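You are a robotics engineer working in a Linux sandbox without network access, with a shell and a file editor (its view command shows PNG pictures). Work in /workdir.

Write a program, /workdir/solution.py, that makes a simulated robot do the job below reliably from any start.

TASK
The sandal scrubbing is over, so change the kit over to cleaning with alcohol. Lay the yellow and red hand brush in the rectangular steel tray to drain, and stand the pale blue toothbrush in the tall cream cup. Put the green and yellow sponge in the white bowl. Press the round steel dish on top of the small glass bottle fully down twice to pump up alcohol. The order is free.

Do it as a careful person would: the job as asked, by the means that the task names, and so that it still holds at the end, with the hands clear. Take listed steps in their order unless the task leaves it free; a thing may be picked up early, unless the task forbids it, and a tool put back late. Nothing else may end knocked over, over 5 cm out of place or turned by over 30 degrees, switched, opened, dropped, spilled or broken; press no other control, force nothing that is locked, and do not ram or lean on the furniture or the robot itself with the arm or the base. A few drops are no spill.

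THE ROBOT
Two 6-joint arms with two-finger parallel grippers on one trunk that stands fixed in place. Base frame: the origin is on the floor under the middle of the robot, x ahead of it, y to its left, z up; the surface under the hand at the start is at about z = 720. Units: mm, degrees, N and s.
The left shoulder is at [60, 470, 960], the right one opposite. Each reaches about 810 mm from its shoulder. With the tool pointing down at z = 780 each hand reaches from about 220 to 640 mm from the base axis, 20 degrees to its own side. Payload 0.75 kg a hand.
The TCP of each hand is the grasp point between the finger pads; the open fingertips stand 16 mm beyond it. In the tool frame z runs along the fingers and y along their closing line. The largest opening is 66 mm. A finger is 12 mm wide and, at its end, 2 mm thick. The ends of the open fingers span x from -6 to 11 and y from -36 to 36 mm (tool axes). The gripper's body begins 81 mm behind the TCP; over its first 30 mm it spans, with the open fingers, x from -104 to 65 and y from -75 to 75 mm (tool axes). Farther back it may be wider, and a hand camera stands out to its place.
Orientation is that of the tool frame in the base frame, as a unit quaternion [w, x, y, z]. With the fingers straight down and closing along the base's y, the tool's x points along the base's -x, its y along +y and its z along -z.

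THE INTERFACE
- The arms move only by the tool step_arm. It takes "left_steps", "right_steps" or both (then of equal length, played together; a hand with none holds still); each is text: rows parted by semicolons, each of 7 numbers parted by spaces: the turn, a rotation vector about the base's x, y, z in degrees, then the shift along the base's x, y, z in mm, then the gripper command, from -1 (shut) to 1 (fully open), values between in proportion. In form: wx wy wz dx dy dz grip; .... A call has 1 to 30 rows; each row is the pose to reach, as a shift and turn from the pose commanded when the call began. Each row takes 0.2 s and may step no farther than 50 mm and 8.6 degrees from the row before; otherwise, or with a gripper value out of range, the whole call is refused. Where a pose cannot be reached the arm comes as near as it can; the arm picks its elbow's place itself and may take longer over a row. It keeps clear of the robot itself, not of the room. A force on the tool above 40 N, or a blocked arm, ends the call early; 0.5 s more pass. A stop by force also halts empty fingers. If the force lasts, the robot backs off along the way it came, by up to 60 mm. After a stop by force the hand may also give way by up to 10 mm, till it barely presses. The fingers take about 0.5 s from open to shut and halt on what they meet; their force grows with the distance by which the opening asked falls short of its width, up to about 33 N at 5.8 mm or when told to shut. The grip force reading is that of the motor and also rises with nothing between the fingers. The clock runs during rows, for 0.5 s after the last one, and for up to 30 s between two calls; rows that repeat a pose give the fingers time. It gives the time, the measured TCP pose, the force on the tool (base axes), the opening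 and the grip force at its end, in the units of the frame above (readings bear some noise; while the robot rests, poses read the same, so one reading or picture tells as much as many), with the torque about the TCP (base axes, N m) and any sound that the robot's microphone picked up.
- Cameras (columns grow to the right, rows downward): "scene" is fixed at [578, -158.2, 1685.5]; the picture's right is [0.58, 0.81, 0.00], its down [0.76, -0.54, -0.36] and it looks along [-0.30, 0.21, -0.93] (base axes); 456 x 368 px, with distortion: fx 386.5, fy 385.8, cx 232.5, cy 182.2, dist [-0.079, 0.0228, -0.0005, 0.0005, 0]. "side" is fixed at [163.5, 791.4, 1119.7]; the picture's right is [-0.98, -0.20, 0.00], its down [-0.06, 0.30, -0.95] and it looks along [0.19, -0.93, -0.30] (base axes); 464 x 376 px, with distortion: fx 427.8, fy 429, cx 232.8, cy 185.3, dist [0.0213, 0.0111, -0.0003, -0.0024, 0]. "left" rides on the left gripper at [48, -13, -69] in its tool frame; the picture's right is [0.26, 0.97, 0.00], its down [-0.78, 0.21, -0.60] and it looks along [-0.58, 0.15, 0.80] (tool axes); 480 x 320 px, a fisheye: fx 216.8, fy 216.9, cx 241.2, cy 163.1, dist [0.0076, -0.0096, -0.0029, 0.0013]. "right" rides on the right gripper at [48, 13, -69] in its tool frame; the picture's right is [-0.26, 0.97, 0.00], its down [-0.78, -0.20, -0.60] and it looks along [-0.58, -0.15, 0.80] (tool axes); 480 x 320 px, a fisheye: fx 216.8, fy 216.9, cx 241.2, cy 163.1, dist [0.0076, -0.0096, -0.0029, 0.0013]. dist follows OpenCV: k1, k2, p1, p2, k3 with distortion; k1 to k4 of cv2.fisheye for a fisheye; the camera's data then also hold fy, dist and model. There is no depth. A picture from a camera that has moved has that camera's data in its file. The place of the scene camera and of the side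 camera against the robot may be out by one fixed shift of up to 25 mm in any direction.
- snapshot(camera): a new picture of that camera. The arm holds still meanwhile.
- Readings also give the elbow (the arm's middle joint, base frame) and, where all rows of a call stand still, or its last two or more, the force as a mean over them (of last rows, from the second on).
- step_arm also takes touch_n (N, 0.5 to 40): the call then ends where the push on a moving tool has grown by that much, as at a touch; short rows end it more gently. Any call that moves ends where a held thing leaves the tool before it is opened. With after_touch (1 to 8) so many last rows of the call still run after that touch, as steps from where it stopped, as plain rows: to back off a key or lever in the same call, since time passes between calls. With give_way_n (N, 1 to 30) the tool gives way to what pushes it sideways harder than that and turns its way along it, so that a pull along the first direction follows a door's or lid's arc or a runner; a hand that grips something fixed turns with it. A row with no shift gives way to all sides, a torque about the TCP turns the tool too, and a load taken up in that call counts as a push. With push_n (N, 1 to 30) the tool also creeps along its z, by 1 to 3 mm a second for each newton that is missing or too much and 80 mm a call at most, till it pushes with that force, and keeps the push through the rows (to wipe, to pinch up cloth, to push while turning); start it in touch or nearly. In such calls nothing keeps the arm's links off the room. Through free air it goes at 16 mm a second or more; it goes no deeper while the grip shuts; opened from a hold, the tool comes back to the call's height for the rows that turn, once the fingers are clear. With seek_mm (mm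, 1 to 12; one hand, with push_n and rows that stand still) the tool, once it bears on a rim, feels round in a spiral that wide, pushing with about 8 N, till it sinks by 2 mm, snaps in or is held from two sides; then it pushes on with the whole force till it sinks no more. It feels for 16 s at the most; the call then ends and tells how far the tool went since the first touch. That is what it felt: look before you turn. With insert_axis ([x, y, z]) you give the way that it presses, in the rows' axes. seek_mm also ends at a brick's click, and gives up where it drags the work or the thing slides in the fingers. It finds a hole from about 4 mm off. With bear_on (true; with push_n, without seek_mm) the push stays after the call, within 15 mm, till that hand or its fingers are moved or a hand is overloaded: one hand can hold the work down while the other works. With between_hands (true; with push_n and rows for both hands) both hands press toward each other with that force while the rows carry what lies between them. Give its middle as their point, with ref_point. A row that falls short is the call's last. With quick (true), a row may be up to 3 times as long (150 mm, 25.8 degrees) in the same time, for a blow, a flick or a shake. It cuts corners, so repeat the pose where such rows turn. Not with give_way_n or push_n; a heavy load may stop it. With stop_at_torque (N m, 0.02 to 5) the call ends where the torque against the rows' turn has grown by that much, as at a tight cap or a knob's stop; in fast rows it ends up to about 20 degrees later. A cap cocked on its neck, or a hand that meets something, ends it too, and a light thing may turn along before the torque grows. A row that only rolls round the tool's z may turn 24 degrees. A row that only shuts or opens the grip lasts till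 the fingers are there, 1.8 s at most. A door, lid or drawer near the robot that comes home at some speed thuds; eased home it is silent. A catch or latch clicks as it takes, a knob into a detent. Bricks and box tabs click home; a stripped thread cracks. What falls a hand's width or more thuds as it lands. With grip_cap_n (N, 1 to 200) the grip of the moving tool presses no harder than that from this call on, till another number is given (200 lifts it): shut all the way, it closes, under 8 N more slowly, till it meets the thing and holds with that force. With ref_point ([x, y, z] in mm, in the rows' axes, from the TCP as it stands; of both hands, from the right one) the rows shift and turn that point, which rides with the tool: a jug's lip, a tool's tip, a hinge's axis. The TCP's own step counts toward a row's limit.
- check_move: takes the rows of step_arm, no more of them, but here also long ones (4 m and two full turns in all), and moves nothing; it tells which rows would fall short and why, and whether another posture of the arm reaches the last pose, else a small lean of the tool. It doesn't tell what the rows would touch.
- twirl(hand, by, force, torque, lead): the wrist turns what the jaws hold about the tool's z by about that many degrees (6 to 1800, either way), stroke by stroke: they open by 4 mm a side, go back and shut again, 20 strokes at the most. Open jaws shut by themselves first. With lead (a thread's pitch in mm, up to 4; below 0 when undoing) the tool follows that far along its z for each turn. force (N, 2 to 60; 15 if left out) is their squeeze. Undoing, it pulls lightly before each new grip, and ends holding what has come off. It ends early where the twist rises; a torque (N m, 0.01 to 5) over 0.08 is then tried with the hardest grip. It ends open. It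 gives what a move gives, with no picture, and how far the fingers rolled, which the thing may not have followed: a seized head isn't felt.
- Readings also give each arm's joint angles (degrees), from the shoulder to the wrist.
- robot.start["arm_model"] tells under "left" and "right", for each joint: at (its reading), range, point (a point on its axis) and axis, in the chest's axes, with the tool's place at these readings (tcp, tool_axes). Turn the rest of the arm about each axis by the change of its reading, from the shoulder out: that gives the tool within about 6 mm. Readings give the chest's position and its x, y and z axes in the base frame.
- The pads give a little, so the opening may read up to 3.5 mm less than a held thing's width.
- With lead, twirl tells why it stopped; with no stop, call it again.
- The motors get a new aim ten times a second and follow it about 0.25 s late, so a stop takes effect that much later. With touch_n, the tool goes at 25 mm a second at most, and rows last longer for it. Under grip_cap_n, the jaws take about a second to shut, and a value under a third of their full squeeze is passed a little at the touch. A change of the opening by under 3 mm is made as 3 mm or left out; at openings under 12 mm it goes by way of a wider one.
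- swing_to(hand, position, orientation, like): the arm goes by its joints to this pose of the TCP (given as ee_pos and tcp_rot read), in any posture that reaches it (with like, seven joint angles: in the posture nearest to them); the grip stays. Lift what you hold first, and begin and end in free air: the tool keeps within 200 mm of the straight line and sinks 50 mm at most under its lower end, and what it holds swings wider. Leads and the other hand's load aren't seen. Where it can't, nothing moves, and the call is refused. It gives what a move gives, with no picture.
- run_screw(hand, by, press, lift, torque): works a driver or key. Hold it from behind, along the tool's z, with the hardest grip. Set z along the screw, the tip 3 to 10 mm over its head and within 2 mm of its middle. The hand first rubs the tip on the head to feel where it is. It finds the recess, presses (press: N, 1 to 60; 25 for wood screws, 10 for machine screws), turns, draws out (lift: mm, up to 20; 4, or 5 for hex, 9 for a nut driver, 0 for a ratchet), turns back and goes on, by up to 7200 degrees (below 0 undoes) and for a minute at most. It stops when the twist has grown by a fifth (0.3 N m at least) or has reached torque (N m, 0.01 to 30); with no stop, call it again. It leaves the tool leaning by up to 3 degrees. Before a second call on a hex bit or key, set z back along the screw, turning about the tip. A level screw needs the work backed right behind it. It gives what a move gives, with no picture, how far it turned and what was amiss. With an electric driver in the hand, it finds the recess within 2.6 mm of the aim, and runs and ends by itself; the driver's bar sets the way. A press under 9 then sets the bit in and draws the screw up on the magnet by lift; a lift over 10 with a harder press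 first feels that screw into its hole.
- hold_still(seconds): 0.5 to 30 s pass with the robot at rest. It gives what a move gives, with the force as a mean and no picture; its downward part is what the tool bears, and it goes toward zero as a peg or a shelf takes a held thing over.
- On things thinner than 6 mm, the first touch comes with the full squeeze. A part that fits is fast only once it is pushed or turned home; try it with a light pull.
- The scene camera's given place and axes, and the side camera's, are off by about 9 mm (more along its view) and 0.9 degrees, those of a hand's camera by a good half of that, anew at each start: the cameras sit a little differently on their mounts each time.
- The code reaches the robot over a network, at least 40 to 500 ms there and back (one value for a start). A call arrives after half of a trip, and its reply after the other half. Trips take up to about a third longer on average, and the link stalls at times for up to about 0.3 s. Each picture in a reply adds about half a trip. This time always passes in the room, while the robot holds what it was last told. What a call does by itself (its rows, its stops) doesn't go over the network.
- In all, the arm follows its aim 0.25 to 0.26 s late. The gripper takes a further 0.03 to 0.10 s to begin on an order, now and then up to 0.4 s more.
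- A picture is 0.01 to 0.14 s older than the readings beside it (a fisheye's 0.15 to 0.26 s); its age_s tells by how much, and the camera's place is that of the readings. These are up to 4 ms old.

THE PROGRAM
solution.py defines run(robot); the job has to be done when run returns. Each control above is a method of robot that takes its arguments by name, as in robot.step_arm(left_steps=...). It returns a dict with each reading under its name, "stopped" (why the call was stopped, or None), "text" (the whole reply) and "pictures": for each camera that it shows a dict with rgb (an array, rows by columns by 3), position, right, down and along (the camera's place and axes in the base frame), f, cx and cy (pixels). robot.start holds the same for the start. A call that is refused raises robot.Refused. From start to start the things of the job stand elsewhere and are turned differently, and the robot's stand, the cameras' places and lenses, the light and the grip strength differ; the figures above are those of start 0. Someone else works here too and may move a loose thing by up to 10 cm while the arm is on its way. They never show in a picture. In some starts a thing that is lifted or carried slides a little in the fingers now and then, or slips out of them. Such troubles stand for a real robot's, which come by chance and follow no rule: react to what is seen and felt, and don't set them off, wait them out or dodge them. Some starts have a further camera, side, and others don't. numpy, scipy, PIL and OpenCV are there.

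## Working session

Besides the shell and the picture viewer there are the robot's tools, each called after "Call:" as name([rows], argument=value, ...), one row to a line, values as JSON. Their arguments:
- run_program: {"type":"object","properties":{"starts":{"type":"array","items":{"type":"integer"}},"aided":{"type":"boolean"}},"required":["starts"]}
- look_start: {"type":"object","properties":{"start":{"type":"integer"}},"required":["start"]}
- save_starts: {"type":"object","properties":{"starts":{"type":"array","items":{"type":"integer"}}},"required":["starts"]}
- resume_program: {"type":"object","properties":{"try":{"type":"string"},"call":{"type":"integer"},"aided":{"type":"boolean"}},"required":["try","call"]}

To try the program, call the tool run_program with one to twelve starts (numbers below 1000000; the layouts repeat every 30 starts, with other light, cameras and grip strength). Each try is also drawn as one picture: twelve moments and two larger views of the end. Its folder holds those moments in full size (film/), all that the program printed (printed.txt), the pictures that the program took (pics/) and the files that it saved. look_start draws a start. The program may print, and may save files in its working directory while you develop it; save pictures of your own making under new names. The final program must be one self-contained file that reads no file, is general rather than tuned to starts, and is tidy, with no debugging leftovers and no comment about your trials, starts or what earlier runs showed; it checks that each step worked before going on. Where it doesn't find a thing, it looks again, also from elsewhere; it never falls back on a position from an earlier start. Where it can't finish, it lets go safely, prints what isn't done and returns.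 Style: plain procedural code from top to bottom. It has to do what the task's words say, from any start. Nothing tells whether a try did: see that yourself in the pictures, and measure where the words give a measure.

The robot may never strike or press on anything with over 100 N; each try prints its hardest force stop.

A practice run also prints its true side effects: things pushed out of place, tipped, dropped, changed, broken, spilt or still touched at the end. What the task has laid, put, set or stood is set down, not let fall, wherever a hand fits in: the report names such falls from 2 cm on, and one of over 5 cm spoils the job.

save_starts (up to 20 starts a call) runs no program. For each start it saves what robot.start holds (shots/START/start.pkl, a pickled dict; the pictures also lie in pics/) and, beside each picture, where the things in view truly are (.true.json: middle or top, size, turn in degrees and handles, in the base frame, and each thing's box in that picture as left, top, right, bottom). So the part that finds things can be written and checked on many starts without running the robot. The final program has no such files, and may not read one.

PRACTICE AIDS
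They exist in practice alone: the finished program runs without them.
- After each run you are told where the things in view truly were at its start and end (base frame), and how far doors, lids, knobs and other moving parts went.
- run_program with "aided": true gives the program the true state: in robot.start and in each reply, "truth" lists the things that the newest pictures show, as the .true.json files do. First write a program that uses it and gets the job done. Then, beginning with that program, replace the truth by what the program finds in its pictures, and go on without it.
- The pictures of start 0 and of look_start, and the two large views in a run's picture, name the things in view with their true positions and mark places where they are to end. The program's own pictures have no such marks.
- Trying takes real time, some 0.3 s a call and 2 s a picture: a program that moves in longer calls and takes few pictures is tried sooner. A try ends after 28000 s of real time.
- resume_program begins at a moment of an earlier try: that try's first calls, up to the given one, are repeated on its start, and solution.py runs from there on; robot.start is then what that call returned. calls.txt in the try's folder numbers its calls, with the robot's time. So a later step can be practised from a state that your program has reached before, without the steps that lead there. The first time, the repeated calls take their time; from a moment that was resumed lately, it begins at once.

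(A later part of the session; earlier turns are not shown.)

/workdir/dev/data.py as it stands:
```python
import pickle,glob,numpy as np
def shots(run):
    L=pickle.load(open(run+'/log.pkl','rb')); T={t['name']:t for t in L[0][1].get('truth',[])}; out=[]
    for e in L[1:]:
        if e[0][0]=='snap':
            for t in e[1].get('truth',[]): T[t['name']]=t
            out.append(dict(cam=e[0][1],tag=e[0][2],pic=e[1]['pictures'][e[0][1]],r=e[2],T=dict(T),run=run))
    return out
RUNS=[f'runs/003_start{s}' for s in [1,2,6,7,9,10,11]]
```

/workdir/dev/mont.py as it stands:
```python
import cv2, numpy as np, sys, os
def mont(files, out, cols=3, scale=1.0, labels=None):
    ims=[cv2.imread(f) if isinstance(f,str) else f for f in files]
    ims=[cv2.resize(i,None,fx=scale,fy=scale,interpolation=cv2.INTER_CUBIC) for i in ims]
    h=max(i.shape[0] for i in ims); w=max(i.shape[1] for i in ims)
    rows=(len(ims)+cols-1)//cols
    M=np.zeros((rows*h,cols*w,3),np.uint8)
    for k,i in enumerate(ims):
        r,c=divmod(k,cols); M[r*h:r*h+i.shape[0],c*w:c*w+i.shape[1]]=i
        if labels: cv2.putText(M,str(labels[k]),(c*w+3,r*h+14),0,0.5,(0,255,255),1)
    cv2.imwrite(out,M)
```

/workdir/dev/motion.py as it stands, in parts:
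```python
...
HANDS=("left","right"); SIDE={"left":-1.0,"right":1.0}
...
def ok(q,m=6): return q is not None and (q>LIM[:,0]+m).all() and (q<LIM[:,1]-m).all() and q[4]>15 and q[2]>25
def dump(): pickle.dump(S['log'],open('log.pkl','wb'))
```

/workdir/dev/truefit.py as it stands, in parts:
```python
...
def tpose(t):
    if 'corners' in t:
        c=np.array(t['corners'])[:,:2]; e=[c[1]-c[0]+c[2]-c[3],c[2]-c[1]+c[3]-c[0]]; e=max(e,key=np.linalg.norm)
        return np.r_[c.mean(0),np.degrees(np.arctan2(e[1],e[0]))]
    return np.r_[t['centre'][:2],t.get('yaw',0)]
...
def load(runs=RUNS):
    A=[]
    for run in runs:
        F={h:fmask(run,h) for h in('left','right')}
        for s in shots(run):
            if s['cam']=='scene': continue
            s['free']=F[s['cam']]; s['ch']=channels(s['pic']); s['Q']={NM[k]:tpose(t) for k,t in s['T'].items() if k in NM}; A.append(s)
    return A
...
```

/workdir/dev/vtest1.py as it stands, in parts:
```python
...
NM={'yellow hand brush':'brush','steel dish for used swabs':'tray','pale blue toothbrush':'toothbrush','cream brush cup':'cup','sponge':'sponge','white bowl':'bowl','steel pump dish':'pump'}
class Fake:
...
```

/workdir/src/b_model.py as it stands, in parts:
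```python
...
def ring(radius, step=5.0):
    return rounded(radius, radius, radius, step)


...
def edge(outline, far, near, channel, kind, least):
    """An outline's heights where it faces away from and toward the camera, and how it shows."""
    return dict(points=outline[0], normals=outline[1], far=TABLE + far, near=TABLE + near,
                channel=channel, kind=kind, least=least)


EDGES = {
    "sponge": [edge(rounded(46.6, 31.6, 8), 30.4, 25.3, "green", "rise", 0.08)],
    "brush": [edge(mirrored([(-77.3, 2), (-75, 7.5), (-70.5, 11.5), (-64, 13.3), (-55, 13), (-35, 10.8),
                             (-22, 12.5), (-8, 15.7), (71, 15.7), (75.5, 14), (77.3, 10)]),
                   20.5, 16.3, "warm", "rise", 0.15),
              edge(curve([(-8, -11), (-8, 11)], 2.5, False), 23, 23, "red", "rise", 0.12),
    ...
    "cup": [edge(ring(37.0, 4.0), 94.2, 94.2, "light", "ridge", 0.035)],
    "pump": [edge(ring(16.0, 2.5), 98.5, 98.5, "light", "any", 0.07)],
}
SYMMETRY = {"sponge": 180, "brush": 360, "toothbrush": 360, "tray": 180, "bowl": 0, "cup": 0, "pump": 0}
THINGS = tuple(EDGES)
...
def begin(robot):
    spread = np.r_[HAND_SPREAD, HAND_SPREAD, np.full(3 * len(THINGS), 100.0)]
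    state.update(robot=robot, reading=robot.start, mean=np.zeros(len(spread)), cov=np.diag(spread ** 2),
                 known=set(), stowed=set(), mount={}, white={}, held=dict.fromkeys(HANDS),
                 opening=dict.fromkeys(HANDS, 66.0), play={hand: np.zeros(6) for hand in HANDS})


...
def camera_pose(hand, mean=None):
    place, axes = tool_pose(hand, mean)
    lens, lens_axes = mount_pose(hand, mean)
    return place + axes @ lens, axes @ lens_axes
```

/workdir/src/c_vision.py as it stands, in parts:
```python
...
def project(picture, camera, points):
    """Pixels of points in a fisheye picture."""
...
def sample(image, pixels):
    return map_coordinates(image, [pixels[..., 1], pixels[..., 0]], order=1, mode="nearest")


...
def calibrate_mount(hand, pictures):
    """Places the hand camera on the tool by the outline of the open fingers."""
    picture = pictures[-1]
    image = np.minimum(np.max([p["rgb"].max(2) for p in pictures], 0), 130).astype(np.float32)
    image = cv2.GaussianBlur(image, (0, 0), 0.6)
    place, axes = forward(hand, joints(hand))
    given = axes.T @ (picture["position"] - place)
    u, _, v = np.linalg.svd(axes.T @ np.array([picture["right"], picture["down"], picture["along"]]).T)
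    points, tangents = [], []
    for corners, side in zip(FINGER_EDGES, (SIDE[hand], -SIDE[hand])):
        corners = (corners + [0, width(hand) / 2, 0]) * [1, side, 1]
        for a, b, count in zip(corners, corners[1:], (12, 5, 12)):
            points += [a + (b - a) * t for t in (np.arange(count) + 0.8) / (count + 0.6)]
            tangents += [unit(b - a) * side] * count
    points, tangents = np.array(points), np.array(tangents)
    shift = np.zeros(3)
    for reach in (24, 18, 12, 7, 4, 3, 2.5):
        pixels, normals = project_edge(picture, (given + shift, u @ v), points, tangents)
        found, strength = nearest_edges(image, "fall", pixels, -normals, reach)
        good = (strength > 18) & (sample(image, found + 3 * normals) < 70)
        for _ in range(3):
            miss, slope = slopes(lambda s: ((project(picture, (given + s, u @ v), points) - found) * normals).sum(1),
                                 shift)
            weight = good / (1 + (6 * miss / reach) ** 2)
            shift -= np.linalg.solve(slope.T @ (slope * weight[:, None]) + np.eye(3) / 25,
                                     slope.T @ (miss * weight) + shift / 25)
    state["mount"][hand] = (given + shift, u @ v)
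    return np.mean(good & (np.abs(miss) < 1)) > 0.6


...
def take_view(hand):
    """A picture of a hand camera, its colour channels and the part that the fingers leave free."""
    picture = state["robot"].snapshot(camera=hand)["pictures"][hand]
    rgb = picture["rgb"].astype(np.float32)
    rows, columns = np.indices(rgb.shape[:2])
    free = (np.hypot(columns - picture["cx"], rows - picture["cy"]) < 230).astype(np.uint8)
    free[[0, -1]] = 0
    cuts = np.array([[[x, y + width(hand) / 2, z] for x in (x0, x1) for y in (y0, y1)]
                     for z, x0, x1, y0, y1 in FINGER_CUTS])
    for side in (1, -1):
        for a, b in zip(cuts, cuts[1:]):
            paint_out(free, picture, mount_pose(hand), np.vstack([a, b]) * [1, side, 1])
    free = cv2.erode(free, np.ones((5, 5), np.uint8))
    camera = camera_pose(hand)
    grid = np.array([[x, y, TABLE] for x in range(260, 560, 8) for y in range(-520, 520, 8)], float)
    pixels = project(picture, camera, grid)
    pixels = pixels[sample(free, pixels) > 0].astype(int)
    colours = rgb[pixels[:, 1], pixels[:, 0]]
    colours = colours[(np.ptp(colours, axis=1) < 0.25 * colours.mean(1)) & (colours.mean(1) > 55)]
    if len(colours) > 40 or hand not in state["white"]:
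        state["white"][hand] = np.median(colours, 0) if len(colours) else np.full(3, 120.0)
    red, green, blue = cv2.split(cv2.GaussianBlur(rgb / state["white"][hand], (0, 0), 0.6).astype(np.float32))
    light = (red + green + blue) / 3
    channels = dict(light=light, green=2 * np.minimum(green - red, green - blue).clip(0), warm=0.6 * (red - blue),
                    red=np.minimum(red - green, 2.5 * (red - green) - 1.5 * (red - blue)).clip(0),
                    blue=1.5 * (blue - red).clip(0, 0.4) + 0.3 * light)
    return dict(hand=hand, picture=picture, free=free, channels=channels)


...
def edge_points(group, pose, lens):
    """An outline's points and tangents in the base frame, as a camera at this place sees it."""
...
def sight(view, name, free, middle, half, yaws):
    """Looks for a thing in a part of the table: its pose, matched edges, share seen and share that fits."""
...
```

```bash
cd /workdir && cat dev/fing.py && sed -n 1,40p dev/truefit.py && cat dev/collect.py && cat dev/fric.py
```

```text
import sys; sys.path.insert(0,'dev')
from geo import *
from data import *
from mont import *
from scipy.ndimage import map_coordinates, gaussian_filter
def mount(p,r,h):
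    Rt=R_of(r[h+'_tcp_rot']); return Rt.T@(p['position']-np.array(r[h+'_ee_pos'])), Rt.T@camR(p)
D=[]
for s in range(20):
    d=pickle.load(open(f'shots/{s}/start.pkl','rb'))
    for h in ('left','right'):
        p=d['pictures'][h]; g=p['rgb'].astype(float).max(2)
        run=f'runs/003_start{s}'
        if run in RUNS: g=np.max([gaussian_filter(x['pic']['rgb'].astype(float).max(2),0.5) for x in shots(run) if x['cam']==h],0); g=np.minimum(g,130)
        D.append((s,h,p,g,*mount(p,d,h)))
if __name__=='__main__':
    for d in D[:6]: print(d[0],d[1],d[4],d[5][:,2])
    # G: near finger A(x,y,z) B C D ; far finger ; y offsets are outward from the pad
    G0=np.array([[7,0,16],[-5,0,16],[-14,0,-20],[18,10,-15], [7,2,16],[-5,0,16],[-14,0,-20],[18,10,-15.]])
    def pts(G,h):
        sg=-1 if h=='left' else 1; P=[];T=[]
        for k,s in ((0,sg),(4,-sg)):
            A,B,C,Dd=[np.array([g[0],s*(33+g[1]),g[2]]) for g in G[k:k+4]]
            for a,b,n in ((Dd,A,12),(A,B,5),(B,C,12)):
                t=np.linspace(0.15,0.85,n)[:,None] if n==5 else np.linspace(0.05,0.95,n)[:,None]
                P.append(a+(b-a)*t); T.append(np.tile((b-a)/np.linalg.norm(b-a)*s,(n,1)))
        return np.vstack(P),np.vstack(T)
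    def uvn(d,G,m):
        P,T=pts(G,d[1]); R=d[5]@Rv(m[3:]); c=d[4]+m[:3]
        uv=proj(d[2],P,R,c); t=proj(d[2],P+T*.2,R,c)-uv; t/=np.linalg.norm(t,axis=1)[:,None]
        return uv,np.c_[-t[:,1],t[:,0]]
    def samp(g,uv): return map_coordinates(g,[uv[...,1],uv[...,0]],order=1,mode='nearest')
    def search(d,uv,n,w):
        o=np.arange(-w,w+.01,.5); X=uv[:,None]+n[:,None]*o[None,:,None]
        a=samp(d[3],X-n[:,None]*1.); b=samp(d[3],X+n[:,None]*1.)
        sc=(b-a)*(samp(d[3],X-n[:,None]*3)<62); k=sc.argmax(1); k=np.clip(k,1,len(o)-2); i=np.arange(len(k))
        y0,y1,y2=sc[i,k-1],sc[i,k],sc[i,k+1]; off=o[k]+.5*np.clip(.5*(y0-y2)/(y0-2*y1+y2-1e-9),-1,1)
        return uv+n*off[:,None],y1>18
    G=G0.copy(); Ms=np.zeros((len(D),6))
    for it,w in enumerate([22,16,10,6,4,3,3,2.5]):
        obs=[]
        for i,d in enumerate(D):
            uv,n=uvn(d,G,Ms[i]); obs.append((*search(d,uv,n,w),n))
        def res_i(G,m,i):
            uv,_=uvn(D[i],G,m); X,ok,n=obs[i]; return ((uv-X)*n).sum(1)*ok
        for inner in range(3):
            J=[];r=[]; N=24+6*len(D)
            for i in range(len(D)):
                r0=res_i(G,Ms[i],i); Ji=np.zeros((len(r0),N))
                for k in range(24):
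                    g=G.copy(); g.flat[k]+=.01; Ji[:,k]=(res_i(g,Ms[i],i)-r0)/.01
                for k in range(6):
                    m=Ms[i].copy(); m[k]+=.01; Ji[:,24+6*i+k]=(res_i(G,m,i)-r0)/.01
                wt=1/np.sqrt(1+(r0/(w/6))**2)/0.8
                J.append(Ji*wt[:,None]); r.append(r0*wt)
            sg=np.r_[np.array([[4,1,2],[4,.1,2],[10,.1,.5],[10,10,.5]]*2).ravel(),np.tile([3,3,3,.35,.35,.35],len(D))]
            J.append(np.diag(1/sg)); r.append(np.r_[(G-G0).ravel(),Ms.ravel()]/sg)
            J=np.vstack(J); r=np.concatenate(r); dx=-np.linalg.solve(J.T@J,J.T@r)
            G+=dx[:24].reshape(8,3); Ms+=dx[24:].reshape(-1,6)
        R=np.array([res_i(G,Ms[i],i) for i in range(len(D))]); print(w,np.median(abs(R[R!=0])).round(2),R.std().round(2))
    print(G); print(Ms.mean(0),Ms.std(0)); print(Ms[:8]); 
    pickle.dump((G,{(d[0],d[1]):m for d,m in zip(D,Ms)}),open('dev/fing.pkl','wb'))
    ims=[]
    for i,d in enumerate(D[:16]):
        im=cv2.resize(np.dstack([np.clip(d[3]*1.6,0,255)]*3).astype(np.uint8),None,fx=2,fy=2)
        for u in uvn(d,G,Ms[i])[0]: cv2.circle(im,tuple((u*2+.5).round().astype(int)),1,(0,0,255),-1)
        ims.append(im[160:460,180:800])
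    mont(ims,'view/a.png',4,.75)
import sys; sys.path.insert(0,'dev')
from geo import *
from data import *
from mont import *
from scipy.ndimage import map_coordinates, gaussian_filter
G,MS=pickle.load(open('dev/fing.pkl','rb'))
NM={'yellow hand brush':'brush','steel dish for used swabs':'tray','pale blue toothbrush':'tooth','cream brush cup':'cup','sponge':'sponge','white bowl':'bowl','steel pump dish':'pump'}
def tpose(t):
    if 'corners' in t:
        c=np.array(t['corners'])[:,:2]; e=[c[1]-c[0]+c[2]-c[3],c[2]-c[1]+c[3]-c[0]]; e=max(e,key=np.linalg.norm)
        return np.r_[c.mean(0),np.degrees(np.arctan2(e[1],e[0]))]
    return np.r_[t['centre'][:2],t.get('yaw',0)]
def rrect(a,b,r,step=5):
    P=[]
    for k,(sx,sy) in enumerate([(1,1),(-1,1),(-1,-1),(1,-1)]):
        for t in np.linspace(0,np.pi/2,8): P.append([sx*(a-r)+r*np.cos(t+k*np.pi/2),sy*(b-r)+r*np.sin(t+k*np.pi/2)])
    return resample(P,step)
def resample(P,step):
    P=np.array([*P,P[0]],float); s=np.r_[0,np.cumsum(np.linalg.norm(np.diff(P,axis=0),axis=1))]
    t=np.arange(0,s[-1],s[-1]/round(s[-1]/step)); f=lambda t:np.c_[np.interp(t%s[-1],s,P[:,0]),np.interp(t%s[-1],s,P[:,1])]
    d=f(t+.5)-f(t-.5); d/=np.linalg.norm(d,axis=1)[:,None]
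    return f(t),np.c_[d[:,1],-d[:,0]]
def circ(r,step=5): a=np.linspace(0,2*np.pi,90)[:-1]; return resample(r*np.c_[np.cos(a),np.sin(a)],step)
def prof(xs,step=5): return resample([(x,-w) for x,w in xs]+[(x,w) for x,w in xs[::-1]],step)
# outline, normal, z when side faces away, z when it faces the camera, channel, kind
MODEL={'sponge':(*rrect(45,30,6),752,745,'green','step'),
 'bowl':(*circ(54),778,778,'lum','valley'),'cup':(*circ(36.5),814,814,'lum','ridge'),
 'tray':(*rrect(65,45,14),738,738,'lum','dark'),
 'brush':(*prof([(-77.5,0),(-75,8),(-66,13),(-55,13),(-35,11),(-20,13),(-8,16),(72,16),(77.5,11)]),742,736,'warm','step'),
 'tooth':(*prof([(-88.5,2),(-84,4.5),(-30,6),(10,5),(45,2.5),(58,3)]),726,724,'blue','step'),
 'pump':(*circ(16,3),819,819,'lum','any')}
def channels(p):
    rgb=p['rgb'].astype(np.float32); a=rgb[::3,::3].reshape(-1,3); m=a.mean(1); ok=(m>65)&(np.ptp(a,axis=1)<.25*m)
    w=rgb/np.median(a[ok],0); r,g,b=[w[...,i] for i in range(3)]
    return dict(w=w,lum=w.mean(2),green=np.minimum(g-r,g-b)*2,warm=(r-b)*.6,blue=(b-r)*1.5+.3*w.mean(2))
def samp(g,uv): return map_coordinates(g,[uv[...,1],uv[...,0]],order=1,mode='nearest')
def fmask(run,h):
    g=np.max([gaussian_filter(x['pic']['rgb'].astype(float).max(2),0.5) for x in shots(run) if x['cam']==h],0)
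    m=(g<85).astype(np.uint8); m[:2]=1; m[-2:]=1; m[:,:2]=1; m[:,-2:]=1
    return cv2.distanceTransform(1-m,cv2.DIST_L2,3)
def run(robot):
    begin(robot); rng=np.random.default_rng(int(robot.start['left_ee_pos'][0]*10))
    park={h:np.array([300,-SIDE[h]*430,1050.]) for h in HANDS}
    for h in HANDS:
        swing(h,park[h],DOWN); snap(h,'park')
    snap('scene','park')
    T=dict(S['truth'])
    names={'left':['yellow hand brush','steel dish for used swabs','pale blue toothbrush','cream brush cup'],'right':['pale blue toothbrush','sponge','white bowl','steel pump dish']}
    for h in HANDS:
        for y in (280,100):
            p=np.array([350,-SIDE[h]*y,1050.]); swing(h,p,ry(15)@DOWN); snap(h,'survey')
        for n in names[h]:
            c=np.array(T[n]['centre'])
            for z in (960,860):
                for k in range(200):
                    d=c-SHOULDER[h]; d[2]=0; d/=np.linalg.norm(d)
                    R=rot(np.cross(d,[0,0,1])*rng.uniform(0,5+k*.2))@rz(rng.uniform(-130,130))@DOWN
                    p=np.array([c[0],c[1],z])+rng.normal(0,8,3)*[1,1,0]-R[:,2]*[1,1,0]*(z-c[2])*0.5
                    if ok(inverse(h,p,R)) and ok(inverse(h,p+[0,0,960-z],R)): break
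                else: continue
                swing(h,p+[0,0,960-z],R)
                if z<960: line(h,p,R)
                e=[]
                for k in range(2):
                    line(h,p,R); e.append(pose(h)[0]-p)
                print(h,n,z,np.round(e,1).tolist(),np.abs(joints(h)-inverse(h,*pose(h))).max().round(2))
                snap(h,n)
                if z<960: line(h,p+[0,0,960-z],R)
        swing(h,park[h],DOWN)
    dump()
import sys; sys.path.insert(0,'dev')
from motion import *
np.set_printoptions(suppress=True,linewidth=200,precision=2)
def series(run,h):
    L=pickle.load(open(run+'/log.pkl','rb')); S['r']=L[0][1]
    pc,Rc=pose(h); Rc=DOWN.copy(); out=[]; q0=joints(h); qc0=inverse(h,pc,Rc)
    for e in L[1:]:
        tag,r=e[:2]
        if tag[0]=='move':
            S['r']=r
            if tag[1]==h:
                row=np.array(tag[2][-1]); pc=pc+row[3:6]; Rc=rot(row[:3])@Rc
                q=inverse(h,*pose(h)); qc=inverse(h,pc,Rc)
                if q is None or qc is None: print('none',len(out)); continue
                out.append((q,qc,q-q0,qc-qc0,pose(h)[0]-pc,np.array(r[h+'_ft_force']))); q0=q; qc0=qc
    return out
if __name__=='__main__':
    for o in series('runs/003_start9','left'):
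        print('q',o[0][1:3].round(0),'dqc',o[3][[0,1,2,4]].round(1),'dq',o[2][[0,1,2,4]].round(1),'err',(o[0]-o[1]).round(1),o[4].round(0))
```

View /workdir/start0/pics/000_scene.png

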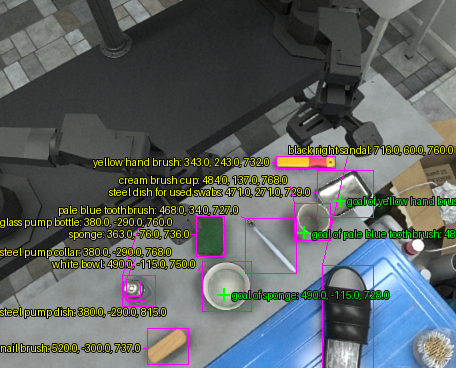

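View /workdir/start0/pics/000_left.png

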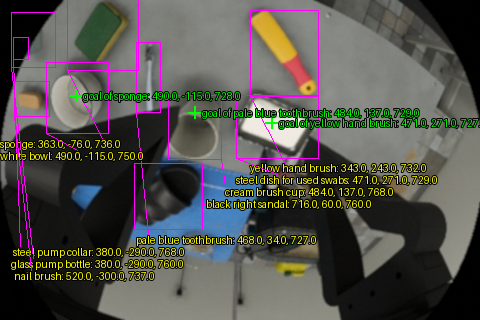

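```bash
cd /workdir && sed -i 's/nearest_edges(image, "fall", pixels, -normals, reach)/nearest_edges(image, "fall", pixels, normals, reach)/; s/sample(image, found + 3 \* normals) < 70/sample(image, found - 3 * normals) < 70/' src/c_vision.py && python3 dev/vtest1.py
```

```text
True [ 50.4  -14.43 -77.01] [ 3.25 -1.05 -8.76 -0.04  0.01  0.36]
True [ 48.52  11.52 -64.24] [ 1.19 -1.31  5.32 -0.06  0.1  -0.29]
```

View /workdir/view/a.png

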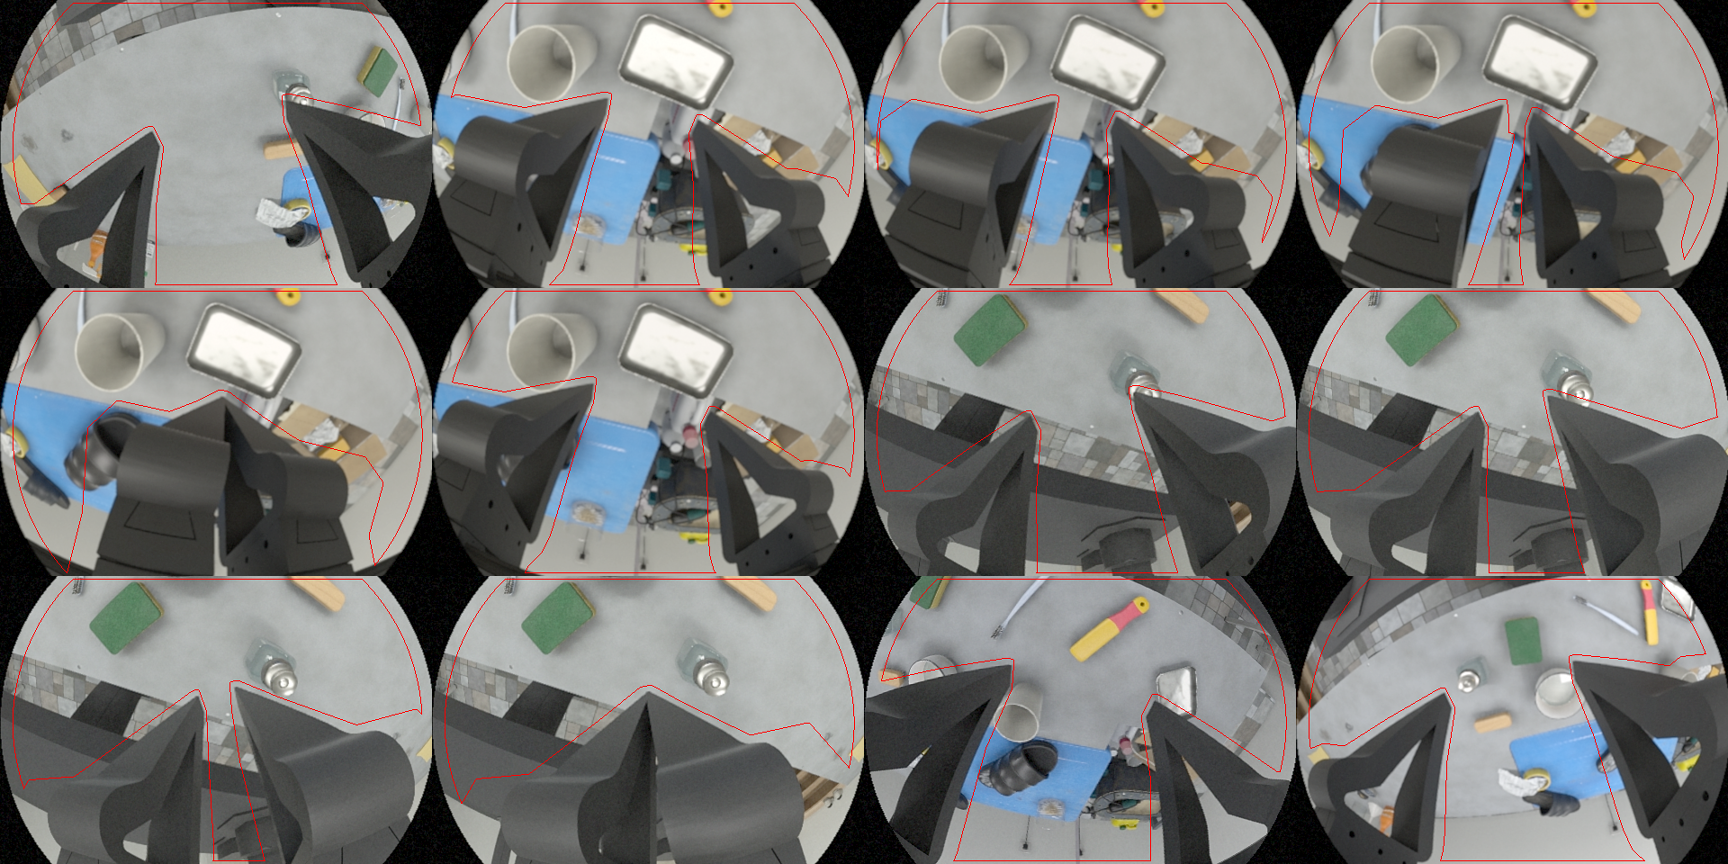

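```bash
cd /workdir && cat > dev/crops.py <<'EOF'
import sys; sys.path.insert(0,'dev')
from vtest1 import *
name=sys.argv[1]; half=int(sys.argv[2]); ims=[]
inv={v:k for k,v in NM.items()}
for run in RUNS:
    for s in shots(run):
        if s['cam']=='scene': continue
        if name=='pump' and s['cam']!='right': continue
        if s['tag'] not in ('survey',inv[name]): continue
        p=s['pic']; cam=(np.array(p['position']),np.array([p['right'],p['down'],p['along']]).T)
        c=np.array(s['T'][inv[name]]['centre'],float)
        u=project(p,cam,c).round().astype(int)
        im=cv2.copyMakeBorder((255*(p['rgb']/255.)**.7).astype(np.uint8)[...,::-1],200,200,200,200,0)
        if not(0<u[0]<480 and -20<u[1]<320): continue
        ims.append(im[u[1]+200-half:u[1]+200+half,u[0]+200-half:u[0]+200+half])
mont(ims,'view/a.png',8,220/2/half)
EOF
python3 dev/crops.py pump 55
```

```text
(no output)
```

View /workdir/view/a.png

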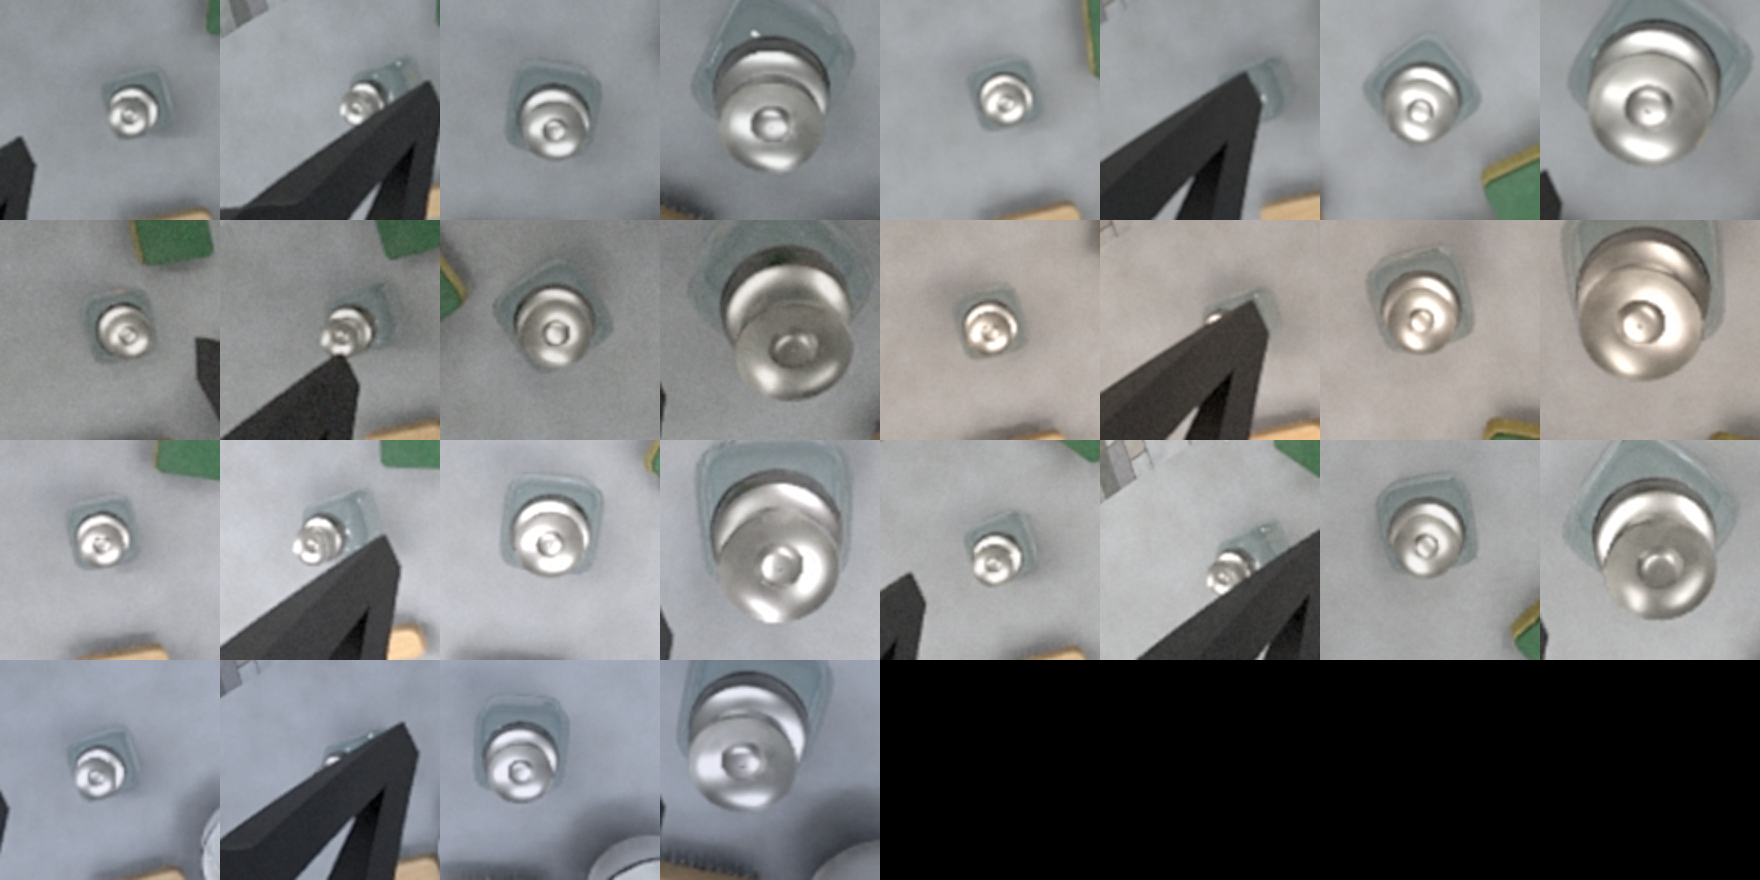

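```bash
cd /workdir && python3 - <<'EOF'
import re
s=open('src/b_model.py').read()
s=s.replace('''    "pump": [edge(ring(16.0, 2.5), 98.5, 98.5, "light", "any", 0.07)],''','''    "pump": [edge(ring(16.0, 4.0), 98.5, 98.5, "light", "any", 0.07),
             edge(ring(5.8, 1.5), 96.5, 96.5, "light", "valley", 0.05),
             edge(ring(21.0, 5.0), 84, 78, "teal", "fall", 0.025)],''')
open('src/b_model.py','w').write(s)
s=open('src/c_vision.py').read()
s=s.replace('''blue=1.5 * (blue - red).clip(0, 0.4) + 0.3 * light)''','''blue=1.5 * (blue - red).clip(0, 0.4) + 0.3 * light,
                    teal=cv2.GaussianBlur((green - red).clip(-0.05, 0.12), (0, 0), 0.8))''')
open('src/c_vision.py','w').write(s)
EOF
cat > dev/vtest2.py <<'EOF'
import sys; sys.path.insert(0,'dev')
from vtest1 import *
inv={v:k for k,v in NM.items()}
# wide search of every thing in every picture; report error, seen, fit
import collections
res=collections.defaultdict(list)
for run in RUNS[int(sys.argv[1])::2]:
    L=pickle.load(open(run+'/log.pkl','rb')); rb=Fake(); rb.start=L[0][1]; begin(rb); SH=shots(run)
    for h in HANDS: print(run,h,calibrate_mount(h,[rb.start['pictures'][h]]+[s['pic'] for s in SH if s['cam']==h][:2]),state['mount'][h][0])
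    for s in SH:
        if s['cam']=='scene' or s['tag'] not in ('park','survey'): continue
        state['reading']=s['r']; rb.pic=s['pic']; v=take_view(s['cam'])
        for n in THINGS:
            t=tpose(s['T'][inv[n]]); t0=time.time()
            p,m,seen,fit=sight(v,n,v['free'],np.array([420,0]),(190,450),np.arange(0,SYMMETRY[n] or 1,4))
            cam=camera_pose(s['cam']); tv=np.mean(np.concatenate([sample(v['free'],project(v['picture'],cam,edge_points(g,t,cam[0])[0])) for g in EDGES[n]]))
            res[n].append((np.linalg.norm(p[:2]-t[:2]),(p[2]-t[2]+SYMMETRY[n]/2)%(SYMMETRY[n] or 1)-SYMMETRY[n]/2,seen,fit,tv,np.linalg.norm(cam[0]-np.r_[p[:2],740]),time.time()-t0))
pickle.dump(dict(res),open(f'dev/vt2_{sys.argv[1]}.pkl','wb'))
EOF
export OMP_NUM_THREADS=1; (time python3 dev/vtest2.py 0) 2>&1 | tail -15 & python3 dev/vtest2.py 1 | tail; wait
python3 - <<'EOF'
import pickle,numpy as np
np.set_printoptions(suppress=True,linewidth=200,precision=2)
A=[pickle.load(open(f'/workdir/dev/vt2_{k}.pkl','rb')) for k in (0,1)]
for n in A[0]:
    r=np.array(A[0][n]+A[1][n]); ok=(r[:,0]<45)&(abs(r[:,1])<15)
    print(n,'time',r[:,6].mean().round(2),'found',ok.sum(),'missed though visible',((~ok)&(r[:,4]>.85)).sum())
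    print('  true fit(seen>.75)',np.sort(r[ok&(r[:,2]>.75),3])[:14])
    print('  false fit(seen>.75)',np.sort(r[~ok&(r[:,2]>.75),3])[::-1][:12])
EOF
```

```text
runs/003_start2 left False [  23.62  157.37 -119.42]
runs/003_start2 right False [ -3.05 -90.66 -78.01]
runs/003_start7 left False [-11.78  89.93 -42.58]
runs/003_start7 right False [  27.02 -186.15  -87.13]
runs/003_start10 left False [ 15.5  133.3  -94.35]
runs/003_start10 right False [  41.31  -69.78 -131.49]
runs/003_start1 left False [  25.91  197.3  -131.73]
runs/003_start1 right False [-26.3  -71.28 -24.48]
runs/003_start6 left False [-21.59  74.44 -20.89]
runs/003_start6 right False [  28.92 -179.62 -126.99]
runs/003_start9 left False [  72.85   74.69 -127.37]
runs/003_start9 right False [  11.46 -118.7   -91.53]
runs/003_start11 left False [  32.03  170.39 -123.52]
runs/003_start11 right False [-23.52 -76.32 -11.65]

real	0m43.249s
user	0m41.499s
sys	0m3.172s
sponge time 0.17 found 0 missed though visible 15
  true fit(seen>.75) []
  false fit(seen>.75) [1.   0.98 0.97 0.95 0.9  0.87 0.85 0.82 0.78 0.78 0.78 0.77]
brush time 0.53 found 0 missed though visible 18
  true fit(seen>.75) []
  false fit(seen>.75) [0.91 0.9  0.9  0.9  0.87 0.85 0.85 0.85 0.83 0.81 0.8  0.8 ]
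toothbrush time 0.39 found 0 missed though visible 14
  true fit(seen>.75) []
  false fit(seen>.75) [0.97 0.95 0.93 0.92 0.92 0.92 0.91 0.91 0.89 0.89 0.88 0.87]
tray time 0.2 found 0 missed though visible 21
  true fit(seen>.75) []
  false fit(seen>.75) [0.91 0.88 0.88 0.86 0.78 0.77 0.75 0.71 0.62 0.62 0.56 0.56]
bowl time 0.13 found 1 missed though visible 13
  true fit(seen>.75) []
  false fit(seen>.75) [0.72 0.65 0.54 0.45 0.43 0.35 0.33 0.23 0.2  0.2  0.17]
cup time 0.11 found 0 missed though visible 14
  true fit(seen>.75) []
  false fit(seen>.75) [0.86 0.83 0.79 0.72 0.71 0.66 0.57 0.52 0.46 0.43 0.43 0.4 ]
pump time 0.34 found 0 missed though visible 17
  true fit(seen>.75) []
  false fit(seen>.75) [0.6  0.55 0.55 0.52 0.51 0.49 0.47 0.47 0.47 0.47 0.45 0.44]
```

```bash
cd /workdir && sed -i "s/\[rb.start\['pictures'\]\[h\]\]+\[s\['pic'\] for s in SH if s\['cam'\]==h\]\[:2\]/[s['pic'] for s in SH if s['cam']==h][:2]+[rb.start['pictures'][h]]/" dev/vtest2.py
cat > dev/vt2r.py <<'EOF'
import pickle,numpy as np
np.set_printoptions(suppress=True,linewidth=200,precision=2)
A=[pickle.load(open(f'/workdir/dev/vt2_{k}.pkl','rb')) for k in (0,1)]
for n in A[0]:
    r=np.array(A[0][n]+A[1][n]); ok=(r[:,0]<45)&(abs(r[:,1])<15)
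    print(n,'time',r[:,6].mean().round(2),'found',ok.sum(),'missed though visible',((~ok)&(r[:,4]>.85)).sum(), r[(~ok)&(r[:,4]>.85),5].round())
    print('  true fit(seen>.75)',np.sort(r[ok&(r[:,2]>.75),3])[:18])
    print('  false fit(seen>.75)',np.sort(r[~ok&(r[:,2]>.75),3])[::-1][:12])
EOF
export OMP_NUM_THREADS=1; python3 dev/vtest2.py 0 | tail -15 & python3 dev/vtest2.py 1 | tail; wait; python3 dev/vt2r.py
```

```text
runs/003_start2 left True [ 45.19  -9.94 -65.7 ]
runs/003_start2 right True [ 43.18  13.14 -70.5 ]
runs/003_start7 left True [ 45.8  -13.44 -69.76]
runs/003_start7 right True [ 43.06  12.25 -68.57]
runs/003_start10 left True [ 52.96 -17.72 -74.41]
runs/003_start10 right True [ 52.87  11.84 -74.34]
runs/003_start1 left True [ 41.83 -11.07 -60.12]
runs/003_start1 right True [ 53.    14.84 -78.78]
runs/003_start6 left True [ 47.09 -13.86 -75.82]
runs/003_start6 right True [ 50.49   7.6  -62.6 ]
runs/003_start9 left True [ 47.01 -15.63 -65.15]
runs/003_start9 right True [ 48.     9.28 -66.98]
runs/003_start11 left True [ 44.03 -16.22 -68.89]
runs/003_start11 right True [ 45.21  17.83 -75.34]
sponge time 0.2 found 34 missed though visible 0 []
  true fit(seen>.75) [1. 1. 1. 1. 1. 1. 1. 1. 1. 1. 1. 1. 1. 1. 1. 1. 1. 1.]
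  false fit(seen>.75) []
brush time 0.63 found 36 missed though visible 0 []
  true fit(seen>.75) [0.87 0.88 0.9  0.9  0.91 0.91 0.91 0.91 0.91 0.91 0.91 0.91 0.92 0.92 0.92 0.92 0.93 0.93]
  false fit(seen>.75) []
toothbrush time 0.45 found 36 missed though visible 0 []
  true fit(seen>.75) [0.85 0.86 0.87 0.88 0.89 0.89 0.89 0.91 0.91 0.91 0.92 0.92 0.92 0.95 0.95 0.95 0.95 0.95]
  false fit(seen>.75) [0.81 0.51 0.45 0.4 ]
tray time 0.23 found 22 missed though visible 0 []
  true fit(seen>.75) [0.59 0.63 0.66 0.67 0.72 0.74 0.79 0.8  0.83 0.85 0.89 0.93 0.95 0.95 0.96 0.96 0.99 1.  ]
  false fit(seen>.75) [0.74 0.7  0.65 0.62 0.58 0.54 0.47 0.47 0.46 0.43 0.38 0.33]
bowl time 0.15 found 21 missed though visible 1 [480.]
  true fit(seen>.75) [0.51 0.57 0.62 0.68 0.68 0.78 0.8 ]
  false fit(seen>.75) [0.47 0.47 0.39 0.36 0.36 0.34 0.33]
cup time 0.13 found 19 missed though visible 0 []
  true fit(seen>.75) [0.91 0.93 0.97 1.   1.  ]
  false fit(seen>.75) [0.36 0.36 0.33 0.31 0.29 0.28]
pump time 0.39 found 20 missed though visible 1 [455.]
  true fit(seen>.75) [0.34 0.35 0.36 0.4  0.41 0.43 0.45 0.45 0.47 0.48 0.51 0.6  0.63 0.64 0.69 0.73]
  false fit(seen>.75) [0.45 0.35 0.32 0.32 0.32 0.29 0.29 0.28 0.28 0.27 0.27 0.25]
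```

```bash
cd /workdir && python3 dev/crops.py bowl 70 && cp view/a.png view/b.png && python3 dev/crops.py tray 70
```

```text
(no output)
```

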